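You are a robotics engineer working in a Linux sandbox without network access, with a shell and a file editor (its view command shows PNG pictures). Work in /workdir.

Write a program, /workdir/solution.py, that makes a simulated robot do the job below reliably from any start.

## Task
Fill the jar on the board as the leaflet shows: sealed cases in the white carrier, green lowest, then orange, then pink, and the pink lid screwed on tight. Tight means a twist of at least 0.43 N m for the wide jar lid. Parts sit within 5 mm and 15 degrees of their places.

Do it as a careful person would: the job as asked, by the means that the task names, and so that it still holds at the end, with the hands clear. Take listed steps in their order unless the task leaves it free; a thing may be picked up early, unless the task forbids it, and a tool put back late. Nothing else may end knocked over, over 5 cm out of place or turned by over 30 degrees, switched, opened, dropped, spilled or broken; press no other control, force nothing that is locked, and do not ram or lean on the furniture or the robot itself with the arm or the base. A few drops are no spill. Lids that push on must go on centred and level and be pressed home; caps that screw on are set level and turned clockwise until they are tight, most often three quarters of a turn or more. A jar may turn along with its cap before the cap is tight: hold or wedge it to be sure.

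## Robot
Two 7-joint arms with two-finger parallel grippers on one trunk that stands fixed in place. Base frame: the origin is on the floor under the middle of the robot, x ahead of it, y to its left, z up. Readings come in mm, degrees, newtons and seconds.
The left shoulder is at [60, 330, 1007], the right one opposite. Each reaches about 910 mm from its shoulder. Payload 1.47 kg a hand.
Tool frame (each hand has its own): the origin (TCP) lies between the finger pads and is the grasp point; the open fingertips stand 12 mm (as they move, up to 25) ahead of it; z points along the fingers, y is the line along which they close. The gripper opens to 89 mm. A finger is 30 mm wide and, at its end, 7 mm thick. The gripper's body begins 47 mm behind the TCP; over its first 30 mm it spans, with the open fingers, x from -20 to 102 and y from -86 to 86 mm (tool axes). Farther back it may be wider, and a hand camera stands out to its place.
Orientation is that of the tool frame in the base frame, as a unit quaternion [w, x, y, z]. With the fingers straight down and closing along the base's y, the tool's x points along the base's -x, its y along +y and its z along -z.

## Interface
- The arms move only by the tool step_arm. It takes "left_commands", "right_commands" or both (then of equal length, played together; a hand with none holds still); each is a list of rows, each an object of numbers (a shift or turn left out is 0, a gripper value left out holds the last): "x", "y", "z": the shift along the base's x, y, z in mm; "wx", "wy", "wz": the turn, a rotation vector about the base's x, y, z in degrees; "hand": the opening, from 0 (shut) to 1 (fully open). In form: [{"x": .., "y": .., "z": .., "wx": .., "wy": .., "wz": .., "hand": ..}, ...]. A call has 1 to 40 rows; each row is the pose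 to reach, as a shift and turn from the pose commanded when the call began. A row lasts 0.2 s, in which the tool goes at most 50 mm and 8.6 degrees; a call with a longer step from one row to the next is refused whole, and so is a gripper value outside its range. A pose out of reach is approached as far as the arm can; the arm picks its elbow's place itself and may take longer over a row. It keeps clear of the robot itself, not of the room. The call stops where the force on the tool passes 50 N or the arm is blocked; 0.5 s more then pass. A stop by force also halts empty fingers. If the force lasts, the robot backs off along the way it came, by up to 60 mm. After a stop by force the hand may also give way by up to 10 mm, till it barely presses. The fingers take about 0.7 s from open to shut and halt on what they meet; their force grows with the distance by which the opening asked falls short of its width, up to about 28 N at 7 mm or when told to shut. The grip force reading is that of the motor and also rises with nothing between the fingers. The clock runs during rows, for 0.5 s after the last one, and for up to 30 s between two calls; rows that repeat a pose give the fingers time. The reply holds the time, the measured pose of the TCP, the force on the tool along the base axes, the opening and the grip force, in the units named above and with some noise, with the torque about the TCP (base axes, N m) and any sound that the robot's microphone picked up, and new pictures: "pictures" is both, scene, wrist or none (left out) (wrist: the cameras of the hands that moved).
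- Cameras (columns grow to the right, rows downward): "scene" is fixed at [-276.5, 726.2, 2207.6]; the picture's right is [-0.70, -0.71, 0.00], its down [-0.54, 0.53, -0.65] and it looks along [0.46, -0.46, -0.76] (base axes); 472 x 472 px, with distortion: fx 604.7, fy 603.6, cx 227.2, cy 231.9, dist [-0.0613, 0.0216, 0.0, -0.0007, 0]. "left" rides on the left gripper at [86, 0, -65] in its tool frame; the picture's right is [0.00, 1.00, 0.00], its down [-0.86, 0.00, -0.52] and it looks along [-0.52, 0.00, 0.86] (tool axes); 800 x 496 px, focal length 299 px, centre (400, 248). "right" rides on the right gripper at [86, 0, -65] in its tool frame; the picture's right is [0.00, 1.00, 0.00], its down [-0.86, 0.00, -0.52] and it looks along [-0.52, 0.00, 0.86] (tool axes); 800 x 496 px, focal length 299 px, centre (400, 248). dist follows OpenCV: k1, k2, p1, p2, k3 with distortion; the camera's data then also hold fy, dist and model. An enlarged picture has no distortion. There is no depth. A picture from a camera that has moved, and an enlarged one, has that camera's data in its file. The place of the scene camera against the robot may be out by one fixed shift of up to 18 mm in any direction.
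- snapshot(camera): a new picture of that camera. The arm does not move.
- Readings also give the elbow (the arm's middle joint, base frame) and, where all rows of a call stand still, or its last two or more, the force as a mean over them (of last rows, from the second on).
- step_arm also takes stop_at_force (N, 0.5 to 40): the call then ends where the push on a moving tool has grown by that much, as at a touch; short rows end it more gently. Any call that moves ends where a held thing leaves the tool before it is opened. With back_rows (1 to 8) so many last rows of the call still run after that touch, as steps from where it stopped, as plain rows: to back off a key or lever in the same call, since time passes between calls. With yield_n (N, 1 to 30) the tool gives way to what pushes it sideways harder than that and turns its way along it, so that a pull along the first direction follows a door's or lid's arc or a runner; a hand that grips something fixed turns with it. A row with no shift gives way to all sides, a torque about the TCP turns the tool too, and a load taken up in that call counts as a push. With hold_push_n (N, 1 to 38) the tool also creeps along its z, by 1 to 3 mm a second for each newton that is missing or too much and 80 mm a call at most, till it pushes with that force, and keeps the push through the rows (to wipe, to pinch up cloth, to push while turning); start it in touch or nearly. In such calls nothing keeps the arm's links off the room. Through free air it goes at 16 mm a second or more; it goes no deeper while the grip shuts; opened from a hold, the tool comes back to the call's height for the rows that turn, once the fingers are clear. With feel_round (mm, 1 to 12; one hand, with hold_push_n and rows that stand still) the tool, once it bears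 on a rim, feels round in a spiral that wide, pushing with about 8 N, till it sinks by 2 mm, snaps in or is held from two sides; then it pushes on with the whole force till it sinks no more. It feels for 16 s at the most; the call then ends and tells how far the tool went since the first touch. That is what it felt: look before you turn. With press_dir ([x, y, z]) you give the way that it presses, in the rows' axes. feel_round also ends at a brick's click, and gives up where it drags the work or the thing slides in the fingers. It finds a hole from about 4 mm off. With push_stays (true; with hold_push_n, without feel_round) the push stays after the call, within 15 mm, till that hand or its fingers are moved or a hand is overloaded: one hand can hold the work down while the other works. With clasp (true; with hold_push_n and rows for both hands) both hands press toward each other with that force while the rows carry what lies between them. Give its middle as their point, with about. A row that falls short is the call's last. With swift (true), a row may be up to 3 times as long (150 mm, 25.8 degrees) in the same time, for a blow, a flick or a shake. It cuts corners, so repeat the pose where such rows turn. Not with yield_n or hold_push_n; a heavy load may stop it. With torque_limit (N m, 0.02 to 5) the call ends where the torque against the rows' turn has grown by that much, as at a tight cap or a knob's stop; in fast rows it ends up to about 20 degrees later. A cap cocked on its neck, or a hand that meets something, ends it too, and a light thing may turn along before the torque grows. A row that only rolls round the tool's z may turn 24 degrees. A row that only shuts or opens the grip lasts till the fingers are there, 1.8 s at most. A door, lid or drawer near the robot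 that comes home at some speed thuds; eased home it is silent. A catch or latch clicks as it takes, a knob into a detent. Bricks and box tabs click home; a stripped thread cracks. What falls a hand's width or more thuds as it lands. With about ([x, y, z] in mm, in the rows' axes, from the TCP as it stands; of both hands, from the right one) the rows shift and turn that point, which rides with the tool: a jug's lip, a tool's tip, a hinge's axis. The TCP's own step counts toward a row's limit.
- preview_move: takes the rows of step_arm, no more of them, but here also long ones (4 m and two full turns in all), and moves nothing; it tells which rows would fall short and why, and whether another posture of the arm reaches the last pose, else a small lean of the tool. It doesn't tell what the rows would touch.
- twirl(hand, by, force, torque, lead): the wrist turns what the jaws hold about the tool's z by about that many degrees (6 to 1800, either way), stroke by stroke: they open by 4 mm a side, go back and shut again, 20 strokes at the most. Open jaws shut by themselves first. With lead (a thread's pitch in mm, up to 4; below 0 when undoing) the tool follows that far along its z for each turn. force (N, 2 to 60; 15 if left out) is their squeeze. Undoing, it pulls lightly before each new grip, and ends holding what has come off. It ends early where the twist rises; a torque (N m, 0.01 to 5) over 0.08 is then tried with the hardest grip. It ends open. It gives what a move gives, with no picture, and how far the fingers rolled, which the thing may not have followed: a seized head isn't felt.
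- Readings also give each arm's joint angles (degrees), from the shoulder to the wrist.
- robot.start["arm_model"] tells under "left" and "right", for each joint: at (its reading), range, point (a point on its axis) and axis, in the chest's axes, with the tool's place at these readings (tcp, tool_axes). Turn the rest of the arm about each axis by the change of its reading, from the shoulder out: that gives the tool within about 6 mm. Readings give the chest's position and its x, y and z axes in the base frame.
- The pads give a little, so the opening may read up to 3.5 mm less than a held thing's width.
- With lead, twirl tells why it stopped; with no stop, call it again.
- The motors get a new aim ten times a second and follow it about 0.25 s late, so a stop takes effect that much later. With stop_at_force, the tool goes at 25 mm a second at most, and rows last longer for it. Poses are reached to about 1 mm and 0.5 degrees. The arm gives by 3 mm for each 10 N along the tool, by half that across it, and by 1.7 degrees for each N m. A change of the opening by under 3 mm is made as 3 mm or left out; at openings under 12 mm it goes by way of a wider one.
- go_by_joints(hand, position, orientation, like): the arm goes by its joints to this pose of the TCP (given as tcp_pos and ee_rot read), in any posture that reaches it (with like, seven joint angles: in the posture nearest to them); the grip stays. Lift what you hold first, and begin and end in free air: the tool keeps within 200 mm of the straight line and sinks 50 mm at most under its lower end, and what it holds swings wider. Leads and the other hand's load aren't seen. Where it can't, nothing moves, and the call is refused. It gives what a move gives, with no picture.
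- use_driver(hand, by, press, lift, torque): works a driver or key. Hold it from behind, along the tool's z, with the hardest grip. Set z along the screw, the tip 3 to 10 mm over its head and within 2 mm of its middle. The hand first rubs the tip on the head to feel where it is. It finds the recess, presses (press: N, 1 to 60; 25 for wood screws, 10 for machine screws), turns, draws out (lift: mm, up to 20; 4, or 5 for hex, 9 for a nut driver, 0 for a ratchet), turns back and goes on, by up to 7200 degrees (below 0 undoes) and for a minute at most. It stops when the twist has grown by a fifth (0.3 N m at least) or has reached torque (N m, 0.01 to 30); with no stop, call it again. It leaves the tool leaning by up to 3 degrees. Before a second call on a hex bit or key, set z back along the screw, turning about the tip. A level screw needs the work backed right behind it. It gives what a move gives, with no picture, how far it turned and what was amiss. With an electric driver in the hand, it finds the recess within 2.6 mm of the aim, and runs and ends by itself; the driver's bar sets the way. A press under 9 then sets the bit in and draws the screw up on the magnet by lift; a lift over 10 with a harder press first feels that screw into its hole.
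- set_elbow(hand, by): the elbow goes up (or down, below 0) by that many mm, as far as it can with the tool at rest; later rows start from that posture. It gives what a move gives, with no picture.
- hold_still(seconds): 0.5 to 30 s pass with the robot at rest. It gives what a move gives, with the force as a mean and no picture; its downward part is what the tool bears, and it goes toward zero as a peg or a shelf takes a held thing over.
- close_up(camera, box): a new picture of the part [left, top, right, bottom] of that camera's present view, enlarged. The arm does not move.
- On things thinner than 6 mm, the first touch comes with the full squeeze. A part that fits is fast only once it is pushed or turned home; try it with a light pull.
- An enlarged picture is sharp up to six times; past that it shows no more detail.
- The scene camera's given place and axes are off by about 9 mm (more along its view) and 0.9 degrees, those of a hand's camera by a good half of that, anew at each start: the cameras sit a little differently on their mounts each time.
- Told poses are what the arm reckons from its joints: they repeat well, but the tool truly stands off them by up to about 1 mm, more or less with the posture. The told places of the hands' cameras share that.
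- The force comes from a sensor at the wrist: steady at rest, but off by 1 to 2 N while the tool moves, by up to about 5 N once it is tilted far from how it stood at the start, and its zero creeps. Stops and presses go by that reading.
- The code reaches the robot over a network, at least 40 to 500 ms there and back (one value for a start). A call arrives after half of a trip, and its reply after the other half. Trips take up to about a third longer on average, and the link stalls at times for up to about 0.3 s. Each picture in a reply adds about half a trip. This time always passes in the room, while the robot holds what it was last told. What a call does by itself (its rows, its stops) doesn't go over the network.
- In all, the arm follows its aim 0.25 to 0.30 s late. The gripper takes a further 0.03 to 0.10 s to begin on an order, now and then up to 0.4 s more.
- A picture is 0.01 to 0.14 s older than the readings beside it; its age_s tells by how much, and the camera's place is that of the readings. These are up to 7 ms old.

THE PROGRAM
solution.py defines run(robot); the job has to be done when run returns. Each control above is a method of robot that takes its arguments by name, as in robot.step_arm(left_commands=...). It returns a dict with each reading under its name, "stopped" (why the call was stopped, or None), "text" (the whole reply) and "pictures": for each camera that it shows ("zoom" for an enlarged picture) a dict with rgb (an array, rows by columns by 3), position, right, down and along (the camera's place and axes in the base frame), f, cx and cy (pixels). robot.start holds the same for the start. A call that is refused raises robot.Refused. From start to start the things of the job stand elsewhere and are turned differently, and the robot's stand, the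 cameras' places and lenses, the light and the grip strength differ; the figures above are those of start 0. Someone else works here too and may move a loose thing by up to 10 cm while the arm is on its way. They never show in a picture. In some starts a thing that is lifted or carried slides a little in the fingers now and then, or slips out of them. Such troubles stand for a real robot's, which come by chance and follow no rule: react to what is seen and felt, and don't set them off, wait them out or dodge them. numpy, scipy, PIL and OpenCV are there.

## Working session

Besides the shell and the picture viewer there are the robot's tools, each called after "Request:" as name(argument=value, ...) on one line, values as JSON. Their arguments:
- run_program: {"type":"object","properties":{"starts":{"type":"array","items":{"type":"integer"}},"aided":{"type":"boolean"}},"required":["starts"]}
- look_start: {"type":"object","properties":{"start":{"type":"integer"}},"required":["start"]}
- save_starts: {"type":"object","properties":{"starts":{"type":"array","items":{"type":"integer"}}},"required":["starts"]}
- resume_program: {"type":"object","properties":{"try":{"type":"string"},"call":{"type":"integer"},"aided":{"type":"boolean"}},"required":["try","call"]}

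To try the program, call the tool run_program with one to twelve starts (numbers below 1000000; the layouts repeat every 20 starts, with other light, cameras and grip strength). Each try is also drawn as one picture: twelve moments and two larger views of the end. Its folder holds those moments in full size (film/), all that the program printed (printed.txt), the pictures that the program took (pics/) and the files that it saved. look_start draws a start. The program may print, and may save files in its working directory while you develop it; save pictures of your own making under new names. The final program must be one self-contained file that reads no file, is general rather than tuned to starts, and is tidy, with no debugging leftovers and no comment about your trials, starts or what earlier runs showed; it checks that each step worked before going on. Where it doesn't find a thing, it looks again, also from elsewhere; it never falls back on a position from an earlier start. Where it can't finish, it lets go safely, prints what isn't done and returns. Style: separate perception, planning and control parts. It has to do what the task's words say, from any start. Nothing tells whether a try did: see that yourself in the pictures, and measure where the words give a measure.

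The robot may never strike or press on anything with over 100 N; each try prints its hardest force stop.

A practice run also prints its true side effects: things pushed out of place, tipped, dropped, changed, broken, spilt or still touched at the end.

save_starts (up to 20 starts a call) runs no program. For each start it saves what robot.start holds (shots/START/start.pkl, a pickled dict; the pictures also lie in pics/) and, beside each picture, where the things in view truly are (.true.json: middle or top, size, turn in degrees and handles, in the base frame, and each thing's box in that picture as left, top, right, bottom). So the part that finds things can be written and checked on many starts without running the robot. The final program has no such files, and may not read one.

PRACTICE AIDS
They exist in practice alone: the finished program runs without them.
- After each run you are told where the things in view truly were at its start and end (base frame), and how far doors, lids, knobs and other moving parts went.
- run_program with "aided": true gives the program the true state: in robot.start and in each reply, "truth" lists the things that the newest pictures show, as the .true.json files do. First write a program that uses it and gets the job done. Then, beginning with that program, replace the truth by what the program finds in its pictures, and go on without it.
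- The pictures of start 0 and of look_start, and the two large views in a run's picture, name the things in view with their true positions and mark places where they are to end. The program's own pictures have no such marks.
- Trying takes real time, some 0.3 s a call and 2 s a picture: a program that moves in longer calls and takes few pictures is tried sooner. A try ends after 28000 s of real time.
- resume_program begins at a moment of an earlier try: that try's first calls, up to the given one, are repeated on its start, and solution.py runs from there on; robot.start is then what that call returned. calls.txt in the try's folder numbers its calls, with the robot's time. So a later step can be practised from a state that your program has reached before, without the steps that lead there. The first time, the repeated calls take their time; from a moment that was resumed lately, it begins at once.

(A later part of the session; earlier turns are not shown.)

```bash
cd /workdir; ls; wc -l src/*.py; cat build.sh; cat dev/debug.py
```

```text
build.sh
dev
exp
pics
runs
shots
solution.py
src
start0
   162 src/a_geometry.py
    98 src/b_parts.py
   186 src/c_core.py
    35 src/d_calib.py
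    95 src/e_models.py
   295 src/f_find.py
   189 src/g_scene.py
    64 src/h_reach.py
   296 src/i_plan.py
   136 src/j_control.py
   518 src/k_job.py
  2074 total
#!/bin/bash
# usage: build.sh [final | extra.py]
cd /workdir
python3 - "$@" <<'P'
import sys,glob
s='\n\n\n'.join(open(f).read().strip('\n') for f in sorted(glob.glob('src/*.py')))+'\n'
if sys.argv[1:]!=['final']:
    s+=open('dev/debug.py').read()
    for f in sys.argv[1:]: s+='\n'+open(f).read()
open('solution.py','w').write(s); compile(s,'solution.py','exec'); print(len(s.splitlines()),'lines')
P


# ---------------- development layer (not part of the final program) ----------------
import pickle as _pk, time as _time, os as _os, traceback as _tb
np.set_printoptions(suppress=True, precision=1, linewidth=200)
_LOG=[None]; _N=[0]; _T=[0.0]; _TR=[None]
def _log(*a):
    if _LOG[0] is None: _LOG[0]=open('log.txt','w')
    print('[%3d %5.1f]'%(_N[0],_T[0]),*a,file=_LOG[0],flush=True)
def _ps(p): return '%s yaw %.1f tilt %.1f'%(p.p,p.yaw,p.tilt)
def _strip(r):
    r=dict(r)
    if r.get('pictures'): r['pictures']={k:{a:(b if a!='rgb' else cv2.imencode('.png',b)[1]) for a,b in p.items()} for k,p in r['pictures'].items()}
    return r
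class _Proxy:
    def __init__(s,robot,start):
        s._r=robot; s.start=start; s.Refused=robot.Refused; s._f=open('replies.pkl','wb'); _pk.dump(('start',{},_strip(start)),s._f)
    def __getattr__(s,name):
        fn=getattr(s._r,name)
        def call(**kw):
            _N[0]+=1
            try: r=fn(**kw)
            except s.Refused as e:
                _log('REFUSED',name,e); _pk.dump((name,kw,str(e)),s._f); s._f.flush(); raise
            if r.get('truth'): _TR[0]=r['truth']
            _T[0]=r.get('time_s',_T[0]) or _T[0]
            _pk.dump((name,kw,_strip(r)),s._f); s._f.flush()
            return r
        return call
_cmd=Arm.command
def _command(self,control,goal,**kw):
    box={}; rob=self.robot
    class R:
        def __getattr__(s,name):
            if name!=control or box: return getattr(rob,name)
            def f(**k): box['r']=getattr(rob,control)(**k); return box['r']
            return f
    self.robot=R()
    try: return _cmd(self,control,goal,**kw)
    finally:
        self.robot=rob
        if 'r' in box:
            r=box['r']; n=self.name; t=r['text']
            extra=[l for l in t[t.index('chest axes'):].split('\n')[1:] if not l.startswith(('head pan','stopped in'))] if 'chest axes' in t else []
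            e=goal.step_to(self.pose) if goal else np.zeros(6)
            _log(n[0],control[:4],'touch' if 'stop_at_force' in kw else '',self.pose.p,'err',e,'open',self.opening,'F',r[n+'_ft_force'],'T',r[n+'_ft_torque'],'j7 %.0f'%self.joints[6],(r['stopped'] or '')[:70],' '.join(extra).strip() if control!='twirl' else t[t.index('fingers rolled'):].replace('\n','; '))
Arm.command=_command
_view=Arm.view
def _v(self,picture):
    before=self.pose; v=_view(self,picture); _log('   view',self.name[0],'f %.0f'%v.f,'pose drift',before.step_to(self.pose)); return v
Arm.view=_v
_fit=Model.fit; _depth=[0]
def _f(self,views,pose,freedom,*a):
    fit=_fit(self,views,pose,freedom,*a)
    if not _depth[0]: _log('   fit',[k for k,m in MODELS.items() if m.bodies is self.bodies],'sup %.2f'%fit.support,_ps(fit.pose),'moved',pose.step_to(fit.pose))
    return fit
Model.fit=_f
_spot=Scene.spot
def _s(self,view,kind,within):
    _depth[0]+=1
    try: fits=_spot(self,view,kind,within)
    finally: _depth[0]-=1
    for f in fits:
        if f.support>0: _log('   spot',kind,'sup %.2f'%f.support,_ps(f.pose),'rested',self.rested(Thing(kind,f.pose),view.camera.p).p,'seal %.2f'%sealed(view,kind,f.pose) if kind in LAYERS else '')
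    return fits
Scene.spot=_s
_rb=Scene.read_bays
def _rbw(self,view,carrier):
    _depth[0]+=1; _SE.clear()
    try: _rb(self,view,carrier)
    finally: _depth[0]-=1
    _log('   BAYS',len(self.packed),' | '.join(_SE))
_SE=[]; _fs=find_seated
def find_seated(view,colour,seat):
    f=_fs(view,colour,seat); d=seat.inverse()*f.pose
    _SE.append('%s%d: %.0f° %.1f %.1f z%.1f t%.0f s%.2f l%.2f'%(colour[0],round(seat.yaw/120)%3,d.yaw,*d.p,d.tilt,f.support,sealed(view,colour,f.pose))); return f
_cv=carve
def carve(views,colour,*a):
    free,odd=_cv(views,colour,*a); _log('   carve',colour,len(views),'free',free.sum()*8,'odd',odd.sum()*8); return free,odd
Scene.read_bays=_rbw
_gj=Job.look_into_jar
def _gjw(self):
    _gj(self); s=self.scene
    if s.carrier and not s.lid: _log('   CARRIER',_ps(s.carrier_seat(s.carrier.pose).inverse()*s.carrier.pose),'off' if s.off_centre() else '')
Job.look_into_jar=_gjw
def _wrapfit(name):
    fn=globals()[name]
    def g(*a,**k):
        _depth[0]+=1
        try: fit=fn(*a,**k)
        finally: _depth[0]-=1
        _log('  ',name,'sup %.2f'%fit.support,_ps(fit.pose if name!='measure_mount' else NOMINAL_MOUNT.inverse()*fit.pose)); return fit
    globals()[name]=g
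for _n in('fit_jar','find_board','measure_mount','find_lid_on_jar','find_carrier_in_jar','find_held','find_stray'): _wrapfit(_n)
def _wrapplan(name):
    fn=getattr(Planner,name)
    def g(self,*a):
        t=_time.time(); m=fn(self,*a)
        _log('   plan',name,'%.1fs'%(_time.time()-t),m and (m.arm,m.thing.kind,_ps(m.thing.pose),'grip',BAY_GRIPS.index(m.grip) if m.grip in BAY_GRIPS else 'w %.0f slant %.0f tip %s'%(m.thing.part.width,slant(m.thing.pose*m.grip),m.grip.backed(-fingertip(m.thing.part.width)).p),'bay',m.bay,'goal',_ps(m.goal)))
        return m
    setattr(Planner,name,g)
for _n in('case_move','knob_move','unpacking','lifting'): _wrapplan(_n)
_print=print
def print(*a,**k):
    if 'file' not in k: _log('PRINT',*a); a=('[%d]'%_N[0],)+a
    _print(*a,**k)
def _dumpable(o):
    if isinstance(o,Pose): return ('Pose',o.p,o.R)
    if isinstance(o,Fit): return ('Fit',o.support,_dumpable(o.pose))
    if isinstance(o,Thing): return ('Thing',o.kind,_dumpable(o.pose))
    if isinstance(o,list): return [_dumpable(x) for x in o]
    if isinstance(o,dict): return {k:_dumpable(x) for k,x in o.items()}
    return o
def _undump(o):
    if isinstance(o,tuple) and len(o)==3 and isinstance(o[0],str) and o[0]=='Pose': return Pose(o[1],o[2])
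    if isinstance(o,tuple) and len(o)==3 and isinstance(o[0],str) and o[0]=='Thing': return Thing(o[1],_undump(o[2]))
    if isinstance(o,tuple) and len(o)==3 and isinstance(o[0],str) and o[0]=='Fit': return Fit(_undump(o[2]),o[1])
    if isinstance(o,list): return [_undump(x) for x in o]
    if isinstance(o,dict): return {k:_undump(x) for k,x in o.items()}
    return o
def _checkpoint(job):
    if job.scene.board is None: return
    st=dict(scene=_dumpable(vars(job.scene)),arm=job.arm.name,flags={k:getattr(job,k) for k in('surveyed','tight','troubled')},start=_strip(job.arm.robot.start),
            arms={n:_dumpable({k:(v if k!='finger_pictures' else [0,0,0]) for k,v in vars(a).items() if k!='robot'}) for n,a in job.arms.items()})
    _os.makedirs('ck',exist_ok=True); _pk.dump(st,open('ck/%d.pkl'%_N[0],'wb'))
def _unstrip(r):
    r=dict(r)
    if r.get('pictures'): r['pictures']={k:{a:(b if a!='rgb' else cv2.imdecode(b,-1)) for a,b in p.items()} for k,p in r['pictures'].items()}
    return r
def _restore(robot,path):
    st=_pk.load(open(path,'rb')); px=_Proxy(robot,_unstrip(st['start'])); job=Job(px)
    vars(job.scene).update(_undump(st['scene'])); vars(job).update(st['flags'])
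    job.scene.packed={k:getattr(v,'pose',v) for k,v in job.scene.packed.items()}
    for n,a in st['arms'].items(): vars(job.arms[n]).update(_undump(a))
    job.arm=job.arms[st['arm']]; _N[0]=int(_os.path.basename(path)[:-4])
    return job
_rs=Scene.read_stray
def _rsw(self,views,carrier):
    t=_rs(self,views,carrier)
    T=_TR[0] or []; T=T.get('things',[]) if isinstance(T,dict) else T
    if t: _log('   STRAY',t.kind,t.pose.p,'axis',t.pose.R[:,2].round(2).tolist(),'truth',[(x['centre'],x['yaw'],x['tilt']) for x in T if x['name']=='sealed case' and np.linalg.norm(x['centre']-t.pose.p)<14])
    return t
Scene.read_stray=_rsw
def _wrapstep(name):
    fn=getattr(Job,name)
    def g(self,*a,**k):
        _checkpoint(self); _log('=====',name,*[x for x in a if isinstance(x,(int,str))])
        try: return fn(self,*a,**k)
        except (ValueError,cv2.error): _log(_tb.format_exc()); raise
    g.__name__=name; setattr(Job,name,g)
for _n in list(TRIES)+['leave']: _wrapstep(_n)
_run=run
def run(robot):
    t0=_time.time()
    try:
        if 'RESUME' in globals(): RESUME(robot)
        else: _run(_Proxy(robot,robot.start))
    except Exception:
        _log(_tb.format_exc()); _print(_tb.format_exc()[-600:])
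    _print('calls',_N[0],'robot s',_T[0],'real s %.0f'%(_time.time()-t0))
```

```bash
cd /workdir; cat src/k_job.py
```

```text
# =====================================================================================
# The job
# =====================================================================================

# Places for the left hand, mirrored for the right: to look for the board, and to wait.
FIRST_LOOKOUTS = [(330, 170, 1100), (450, 170, 1130), (400, 280, 1080)]
PARKING = (280, 390, 1280)
# Places over the board to look from: arm, x and y in the board's frame, turn of the hand against the arm.
LOOKOUTS = [("left", (-50, 130), 25), ("right", (-50, -130), 25), ("right", (-90, -250), 90),
            ("left", (-90, 250), 90), ("left", (-20, 60), 160), ("right", (-60, -60), 160)]
# How often each step may be taken, and how many searches may be in vain.
TRIES = {"survey": 3, "recover": 40, "place_carrier": 16, "pack_case": 50, "lift_carrier": 10, "take_off_stray": 14,
         "set_right": 10, "centre_carrier": 2, "close_jar": 6}
VAIN_SEARCHES = 4


class Job:
    def __init__(self, robot):
        start = robot.start
        chest = Pose(start["chest position"], np.transpose(start["chest axes"]))
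        self.chains = {name: Chain(start["arm_model"][name], chest) for name in SIDES}
        self.arms = {name: Arm(robot, name) for name in SIDES}
        self.arm = self.arms["right"]  # the one at work; the other is parked
        self.scene = Scene()
        self.planner = Planner(self.scene, self.chains)
        self.tried, self.vain_searches = collections.Counter(), 0
        self.surveyed = self.tight = self.troubled = False

    # ---- Getting about ---------------------------------------------------------------

    def travel(self, arm, goal):
        points = hand_wires(round(arm.opening))
        if arm.held:
            points = np.r_[points, arm.grip.local(arm.held.part.wires)]
        route = goal and self.planner.route(arm.name, arm.joints, goal, points)
        if not route:
            raise Trouble(f"the {arm.name} arm has no free way")
        for pose, joints in route:
            arm.swing(pose, joints)

    def downward(self, arm, place, swivel, pitch=0.0):
        """The tool pointing down at a place, swivelled outward from the line of its arm."""
        yaw = bearing(place - self.chains[arm.name].shoulder) + SIDES[arm.name] * swivel
        return Pose(place, turn([0, 0, yaw]) @ DOWN @ turn([0, pitch, 0]))

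    def park(self, arm):
        goal = self.downward(arm, np.multiply(PARKING, [1, SIDES[arm.name], 1]), 60)
        if not arm.aim.near(goal, 10, 10):
            self.travel(arm, goal)

    def send(self, name, goal, opening):
        """Put an arm to work at or near a pose in free air, with the other one parked."""
        for arm in self.arms.values():
            if arm.name != name:
                self.park(arm)
        self.arm = self.arms[name]
        if goal is None or not self.arm.aim.near(goal, 30, 25):
            self.travel(self.arm, goal)
        self.arm.set_opening(opening)

    def hover_for(self, move):
        """Send the arm of a move over its thing; returns that pose."""
        if move is None:
            raise Trouble("no way was found to reach the jar")
        hover = self.planner.hover(move.arm, move.thing.part, move.grip, move.thing.pose)
        self.send(move.arm, hover, move.thing.part.opening)
        return hover

    def arm_order(self):
        return sorted(SIDES, key=lambda name: name != self.arm.name)

    def rise(self):
        """Go straight up to the height of travel."""
        arm = self.arm
        clear = arm.aim.backed(STAND_OFF)
        hang = overhang(arm.held.part, arm.grip) if arm.held else 0.0
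        top = self.planner.raised(arm.name, upright(clear) if slant(clear) > 8 else clear, hang)
        top = top or clear.at_height(self.scene.board.p[2] + HOVER)
        if clear.p[2] < top.p[2]:
            arm.glide(clear, top)
        elif arm.aim.p[2] < top.p[2] - 5:
            arm.glide(clear)

    # ---- Looking ---------------------------------------------------------------------

    def find_board(self):
        for place in FIRST_LOOKOUTS:
            for arm in sorted(self.arms.values(), key=lambda arm: abs(arm.pose.p[1])):
                goal = self.downward(arm, np.multiply(place, [1, SIDES[arm.name], 1]), 30)
                arm.swing(goal, self.chains[arm.name].solve(goal))
                arm.set_opening(FULL_OPENING)
            fit = find_board([arm.look() for arm in self.arms.values()])
            if fit.support > FAINT:
                return fit.pose
        raise Trouble("the board with the jar was not found")

    def look_out(self, name, place, swivel):
        goal = self.downward(self.arms[name], self.scene.board.apply([*place, 250]), swivel, 12)
        self.send(name, self.chains[name].leaned_in(goal, goal.p, 24), FULL_OPENING)
        view = self.arm.look()
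        view.board_chroma = self.arm.board_chroma = board_chroma(view, self.scene.board)
        return view

    def survey(self):
        """Find the board, then the jar closely from two sides, and all that lies about."""
        self.scene.board = self.find_board()
        wide, close = [], []
        for lookout in LOOKOUTS[:2]:
            wide.append(self.look_out(*lookout))
            close.append(self.arm.look_at(self.scene.board.apply(45 * UP), 95))
        fit = fit_jar(close, fit_jar(wide, self.scene.board, (5, 5, 5, 0, 0, 1)).pose)
        if fit.support < FAINT:
            raise Trouble("the jar was not seen clearly")
        self.scene.board = fit.pose
        for view in wide:
            self.scene.update(view)
        self.surveyed = True

    def search(self, kind):
        """The loose things of a kind; where none is known, they are looked for from place after place."""
        for lookout in LOOKOUTS:
            if not self.scene.lying(kind):
                self.scene.update(self.look_out(*lookout))
                self.scene.margin = 150.0
        if not self.scene.lying(kind):
            self.vain_searches += 1
            if kind in LAYERS and self.vain_searches == 2:  # it may be hidden in the jar
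                self.scene.stray = np.zeros(3)
            raise Trouble(f"no {Thing(kind, None).name} was found")
        return sorted(self.scene.lying(kind), key=lambda thing: np.linalg.norm(thing.pose.p - self.arm.pose.p))

    def gauge_grip(self, view):
        """See anew how the thing sits in the fingers, if it shows clearly; returns whether it did."""
        arm = self.arm
        fit = find_held(view.within(arm.pose), self.scene.model(arm.held.kind), arm.grip.inverse())
        if fit.support > SURE:
            arm.grip, arm.held.pose = fit.pose.inverse(), arm.pose * fit.pose
        return fit.support > SURE

    def gauge_jar(self, view):
        """See anew where the jar stands, if enough of it shows; returns whether it did."""
        fit = fit_jar([view], self.scene.board, (3, 3, 1, 0, 0, 1))
        if fit.support > FAINT:
            self.scene.board = fit.pose
        return fit.support > FAINT

    def gauge_carrier(self, views, carrier, play=2.5):
        model = self.scene.model("carrier")
        fit = model.fit(views, carrier.pose, (play, play, 0.7, 0, 0, 4), WIDE_REACHES if play > 3 else FAIR_REACHES)
        if fit.support < LIKELY:
            self.scene.forget(carrier)
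            raise Trouble("the carrier is not seen where it was")
        carrier.pose = fit.pose

    def gauge_lid(self):
        """See how the lid sits on the jar; returns its pose in the board's frame."""
        board = self.scene.board
        fit = find_lid_on_jar(self.arm.look_at(board.apply(JAR_HEIGHT * UP), 80).within(board))
        if fit.support < LIKELY:
            raise Trouble("the lid is not seen on the jar")
        self.scene.lid = Thing("lid", board * fit.pose)
        return fit.pose

    def inspect(self, carrier):
        """See, from over it, how the carrier stands and how its topmost cases lie."""
        view = self.arm.look_at(carrier.middle, 66)
        self.gauge_carrier([view], carrier, 2.5 if self.scene.carrier else 6.0)
        self.scene.read_bays(view, carrier)

    def look_for_stray(self, carrier):
        """Look at the carrier from all round; returns the case that lies amiss on it, or None."""
        views = []
        for pose in self.planner.viewpoints(self.arm.name, carrier.pose.p):
            self.travel(self.arm, pose)
            views.append(self.arm.look_at(carrier.middle, 75))
        if len(views) < 2:
            raise Trouble("the carrier can't be seen from all round")
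        self.gauge_carrier(views, carrier)
        return self.scene.read_stray(views, carrier)

    def look_into_jar(self):
        scene = self.scene
        self.hover_for(next(self.planner.holds(Thing("carrier", scene.board * CARRIER_SEATS[0]), self.arm_order()), None))
        view = self.arm.look_at(scene.board.apply(60 * UP), 85)
        scene.read_jar(view)
        if scene.carrier and not scene.lid:
            self.gauge_jar(view.behind(scene.solids(scene.carrier)))
        elif not scene.lid and not self.gauge_jar(view):
            self.surveyed = False
            raise Trouble("the jar is not seen where it was")

    # ---- Taking and leaving ----------------------------------------------------------

    def approach(self, kind, plan):
        """Hover over a thing of this kind that was just seen to be there; returns the move planned for it."""
        things, confirmed = self.search(kind), False
        for _ in range(4):
            move = plan(things)
            if move is None:
                for thing in things:
                    self.scene.forget(thing)
                raise Trouble(f"no way was found to take the {things[0].name}")
            hover = self.hover_for(move)
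            if confirmed:
                return move, hover
            self.scene.update(self.arm.look(), within=260, expected=move.thing)
            confirmed = any(np.linalg.norm(seen.pose.p - move.thing.pose.p) < 30 for seen in self.scene.lying(kind))
            if confirmed and kind in LAYERS:
                case = self.search(kind)[0]
                self.scene.update(self.arm.look_at(case.middle, 42), kinds=[kind], expected=case)
            things = self.search(kind)[:1]
        raise Trouble(f"the {things[0].name} is not seen in the same place twice")

    def close_in(self, move):
        """Go from just before a thing till it is between the fingers."""
        tool = move.thing.pose * move.grip
        self.arm.glide(tool.backed(STAND_OFF - 12))
        if self.arm.feel(tool, 6) > 2.5:
            raise Blocked(f"the fingers met something on their way to the {move.thing.name}")

    def take(self, kind, plan):
        """Pick up a loose thing of this kind; returns the move planned for it."""
        move, hover = self.approach(kind, plan)
        arm, thing, way = self.arm, move.thing, [hover]
        try:
            for _ in range(3):
                arm.glide(*way, (thing.pose * move.grip).backed(STAND_OFF))
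                view = arm.look_at(thing.middle, thing.part.radius + 8)
                fit = self.scene.model(kind).fit([view], thing.pose, (3, 3, 3, 6, 6, 5))
                if fit.support < SURE:
                    raise Trouble(f"the {thing.name} is no longer where it was seen")
                believed, thing.pose, way = thing.pose, fit.pose.levelled() if fit.pose.tilt < 3.5 else fit.pose, []
                if (not self.planner.has_room(thing, thing.pose * move.grip, 0.5)
                        or move.bay is not None and sealed(view, kind, thing.pose) < 0.05):
                    raise Trouble(f"the {thing.name} lies otherwise than it seemed")
                if thing.pose.near(believed, 3.5, 6):
                    break
            self.close_in(move)
            arm.seize(thing, move.grip)
        except Blocked:
            self.planner.failed.append((arm.name, thing.pose * move.grip))
            raise
        finally:
            self.scene.forget(thing)
        arm.glide(arm.aim.backed(STAND_OFF), hover)
        return move

    def bring(self, goal):
        """Carry the held thing till it hovers over a pose."""
        hover = self.planner.hover(self.arm.name, self.arm.held.part, self.arm.grip, goal)
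        self.travel(self.arm, hover)
        return hover

    def bring_to_jar(self, goal):
        """Carry the held carrier or lid to just over the jar's mouth; returns the goal as seen from there."""
        arm, seat = self.arm, self.scene.board.inverse() * goal
        self.bring(goal)
        view = arm.look_at(self.scene.board.apply(90 * UP), 100)
        if not self.gauge_grip(view) and arm.held.part is CARRIER:  # the lid is checked once it lies on the jar
            raise Trouble("the carrier has shifted in the fingers")
        self.gauge_jar(view.behind(self.scene.solids(arm.held)))
        arm.glide(self.planner.over_mouth(arm.name, arm.held.part, arm.grip, self.scene.board * seat))
        return self.scene.board * seat

    def lay_down(self, rest):
        """Leave the held thing on the board, where it will rest in this pose."""
        arm = self.arm
        hover = self.bring(rest)
        arm.glide((rest * arm.grip).backed(STAND_OFF))
        self.gauge_grip(arm.look_at(arm.held.middle, arm.held.part.radius + 15))
        tool = rest * arm.grip
        if arm.feel(tool.shifted(8 * UP), 4) < 2.5:
            arm.feel(tool.shifted(-1.5 * UP), 4)
        self.scene.loose.insert(0, arm.release(arm.held.part.opening))
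        arm.glide(arm.aim.backed(STAND_OFF), hover)

    def get_clear(self):
        """End with an empty hand, clear of everything."""
        arm = self.arm
        self.rise()
        if arm.held:
            rest = next(self.planner.rests(arm.name, arm.held, arm.grip, [np.eye(3)], 12), None)
            if rest is None:
                raise Trouble(f"there is no room to put the {arm.held.name} down")
            self.lay_down(rest)

    # ---- The carrier -----------------------------------------------------------------

    def place_carrier(self):
        seats = [self.scene.board * seat for seat in CARRIER_SEATS]
        move = self.take("carrier", lambda things: self.planner.knob_move(things[0], seats, self.arm_order()))
        self.stand_carrier(self.bring_to_jar(move.goal))

    def stand_carrier(self, seat):
        """Lower the held carrier onto the jar's floor and leave it there."""
        arm = self.arm
        if arm.feel((seat * arm.grip).shifted(-1.5 * UP), 4) > 6:
            raise Trouble("the carrier did not go down into the jar")
        self.scene.carrier = arm.release(CARRIER.opening)
        self.rise()
        self.look_into_jar()

    def seize_carrier(self, move):
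        """Take hold of the carrier in the jar."""
        self.hover_for(move)
        self.gauge_carrier([self.arm.look_at(move.thing.middle, 66)], move.thing)
        self.arm.glide((move.thing.pose * move.grip).backed(STAND_OFF))
        self.close_in(move)
        self.arm.seize(move.thing, move.grip)
        self.scene.carrier = None

    def centre_carrier(self):
        self.seize_carrier(next(self.planner.holds(self.scene.carrier, self.arm_order()), None))
        arm, seat = self.arm, self.scene.carrier_seat(self.arm.held.pose)
        arm.glide(arm.aim.shifted(4 * UP), (seat * arm.grip).shifted(4 * UP))
        self.stand_carrier(seat)

    def lift_carrier(self):
        """Stand the carrier on the board, where the fingers can get at all that is on it."""
        scene = self.scene
        focus = scene.stray if scene.stray is not None else scene.packed[scene.to_set_right()[0]].p
        move = self.planner.lifting(focus, self.arm_order())
        self.seize_carrier(move)
        if self.arm.feel(self.arm.aim.shifted(JAR_HEIGHT * UP), 6) > 5:
            raise Trouble("the carrier is stuck in the jar")
        self.rise()
        self.lay_down(move.goal)

    # ---- The cases -------------------------------------------------------------------

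    def pack_case(self):
        """Put one case into a bay, or else lay it so that it can go in next."""
        scene, planner = self.scene, self.planner
        layer = scene.open_layer()
        colour = LAYERS[layer]
        move = self.take(colour, lambda cases: planner.case_move(cases, layer, self.arm_order()))
        if move.bay is None:
            self.lay_down(move.goal)
            return
        arm, hover = self.arm, self.bring(move.goal)
        view = arm.look_at(scene.carrier.pose.apply(55 * UP), 66)
        if not (self.gauge_grip(view) and planner.suits_bay(arm.grip)):
            raise Trouble(f"the {colour} case has shifted in the fingers")
        self.gauge_carrier([view.behind(scene.solids(arm.held))], scene.carrier)
        seat = scene.seat(layer, move.bay)
        mouth = planner.over_mouth(arm.name, CASE, arm.grip, seat)
        arm.glide(mouth)
        if arm.feel(planner.in_bay(arm.grip, seat), 4) > 5:
            raise Trouble(f"the {colour} case did not go down its bay")
        arm.release(CASE_WIDTH + 4.5)
        arm.glide(mouth, hover)
        self.inspect(scene.carrier)
        if (layer, move.bay) not in scene.packed:
            raise Trouble(f"the {colour} case is not seen in its bay")
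        if scene.full():
            self.look_into_jar()

    def visit_carrier(self):
        """Inspect the carrier, which stands on the board; returns it."""
        carrier = self.search("carrier")[0]
        self.hover_for(next(self.planner.holds(carrier, self.arm_order()), None))
        self.inspect(carrier)
        return carrier

    def unpack(self, move, carrier):
        """Take a case off the carrier and lay it on the board."""
        case, on_carrier = move.thing, carrier.pose.inverse() * move.thing.pose
        hover = self.hover_for(move)
        arm = self.arm
        self.gauge_carrier([arm.look_at(carrier.middle, 75)], carrier)
        case.pose = carrier.pose * on_carrier
        tool = case.pose * move.grip
        arm.glide(hover, tool.backed(2 * STAND_OFF))
        if arm.feel(tool, 3) > 2.5:
            self.planner.failed.append((arm.name, tool))
            raise Trouble(f"the fingers met something on their way to the {case.name} on the carrier")
        arm.seize(case, move.grip)
        if arm.feel(tool.backed(2 * STAND_OFF), 6) > 2.5:
            arm.feel(tool, 3)
            arm.release(case.part.opening)
            self.planner.failed.append((arm.name, tool))
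            raise Trouble(f"the {case.name} is stuck on the carrier")
        arm.glide(hover)
        self.lay_down(move.goal)
        self.scene.forget(case)
        self.scene.update(arm.look(), within=200, kinds=[case.kind])

    def take_off_stray(self):
        carrier = self.visit_carrier()
        stray = self.look_for_stray(carrier)
        if stray:
            move = self.planner.unpacking(stray, carrier, self.arm_order())
            if move is None:
                raise Trouble(f"no way was found to take the stray {stray.name}")
            self.unpack(move, carrier)

    def set_right(self):
        """Take a crooked case out of its bay or, where there is no room to grip it, turn it with the fingertips."""
        scene, carrier = self.scene, self.visit_carrier()
        for place in scene.to_set_right()[:1]:
            pressing = self.planner.pressing(carrier, place, self.arm_order())
            pose = scene.packed.pop(place)
            move = self.planner.unpacking(Thing(LAYERS[place[0]], carrier.pose * pose), carrier, self.arm_order())
            if move and not (pressing and pose.near(case_seat(*place), 3.5, 30)):
                self.unpack(move, carrier)
            elif pressing:
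                self.press(*pressing)
            self.visit_carrier()

    def press(self, name, hover, start, end):
        self.send(name, hover, PRESS_OPENING)
        arm = self.arm
        arm.glide(hover, start.backed(8))
        if arm.feel(start.backed(-3), 3) > 6:
            raise Trouble("the fingers met something on their way to a crooked case")
        arm.rub(end.at_height(arm.aim.p[2]), 5)
        arm.glide(end.backed(STAND_OFF), hover)
        arm.set_opening(CASE.opening)

    # ---- The lid ---------------------------------------------------------------------

    def place_lid(self):
        """Set the lid on the jar's neck; returns the grip, in which the open fingers stay."""
        seats = [self.scene.board * Pose.level(LID_LOOSE * UP, yaw) for yaw in range(0, 360, 30)]
        move = self.take("lid", lambda things: self.planner.knob_move(things[0], seats, self.arm_order()))
        seat = self.bring_to_jar(move.goal)
        if abs(self.arm.feel((seat * self.arm.grip).shifted(-8 * UP), 5) - 8) > 4:
            raise Trouble("the lid did not go onto the jar's neck")
        self.scene.lid = self.arm.release(LID.opening)
        return self.arm.grip

    def reach_for_lid(self):
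        """Bring the open fingers to the knob of the lid on the jar; returns the grip."""
        move = next(self.planner.holds(self.scene.lid, self.arm_order()), None)
        self.hover_for(move)
        self.arm.glide((move.thing.pose * move.grip).backed(STAND_OFF))
        self.close_in(move)
        return move.grip

    def close_jar(self):
        """Screw the lid on; if it sits askew or does not run down its thread, take it off again."""
        grip = self.reach_for_lid() if self.scene.lid else self.place_lid()
        arm, before = self.arm, self.gauge_lid()
        if before.near(Pose(LID_LOOSE * UP), 6.5, 3):
            twist = arm.screw(540, 1.3 * LID_TIGHT, LID_PITCH)
            arm.set_opening(LID.opening)
            after = self.gauge_lid()
            if after.tilt < 1.5 and after.p[2] < max(before.p[2] - 1.5, LID_HOME + 1.5):
                self.tight = twist > 1.05 * LID_TIGHT
                self.rise()
                return
        arm.screw(-400, 1.0, LID_PITCH)
        if arm.opening < LID.width + 3:
            arm.seize(self.scene.lid, grip)
            self.scene.lid = None
        raise Trouble("the lid did not sit right on the jar")

    # ---- The whole -------------------------------------------------------------------

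    def recover(self):
        scene = self.scene
        self.get_clear()
        self.look_into_jar()
        if scene.carrier and scene.unaccounted():
            self.look_for_stray(scene.carrier)

    def agenda(self):
        """The steps that the state of the work calls for. Only the last of them can't be done without."""
        scene = self.scene
        if not self.surveyed:
            return [self.survey]
        if self.troubled:
            return [self.recover]
        if scene.lid:
            return [] if self.tight else [self.close_jar]
        amiss = [self.take_off_stray] * (scene.stray is not None) + [self.set_right] * bool(scene.to_set_right())
        if not scene.carrier:
            return amiss + [self.place_carrier]
        steps = [self.lift_carrier] if any(map(self.may_try, amiss)) else []
        if not scene.full():
            return steps + [self.pack_case]
        return steps + [self.centre_carrier] * scene.off_centre() + [self.close_jar]

    def may_try(self, step):
        return self.tried[step.__name__] < TRIES[step.__name__] and self.vain_searches < VAIN_SEARCHES

    def attempt(self, step):
        try:
            step()
            self.troubled = False
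        except (Trouble, ValueError, cv2.error) as trouble:  # the latter two where a picture gives too little to go on
            print(f"Trouble: {trouble}.")
            self.troubled = True

    def work(self):
        while step := next(filter(self.may_try, self.agenda()), None):
            self.tried[step.__name__] += 1
            self.attempt(step)

    def leave(self):
        if self.scene.board:
            self.get_clear()
            self.park(self.arm)

    def left_undone(self):
        scene = self.scene
        left = [] if scene.carrier else ["the carrier is not in the jar"]
        left += [f"{scene.missing(colour)} {colour} case(s) not packed" for colour in LAYERS if scene.missing(colour)]
        left += [f"a {LAYERS[layer]} case does not sit in its place" for layer, _ in scene.crooked(ALLOWED)]
        return left if self.tight else left + ["the lid is not screwed on tight"]


def run(robot):
    job = Job(robot)
    job.work()
    job.attempt(job.leave)
    left = job.left_undone()
    print(f"Not done: {'; '.join(left)}." if left else "Done: the jar is filled and its lid is tight.")
```

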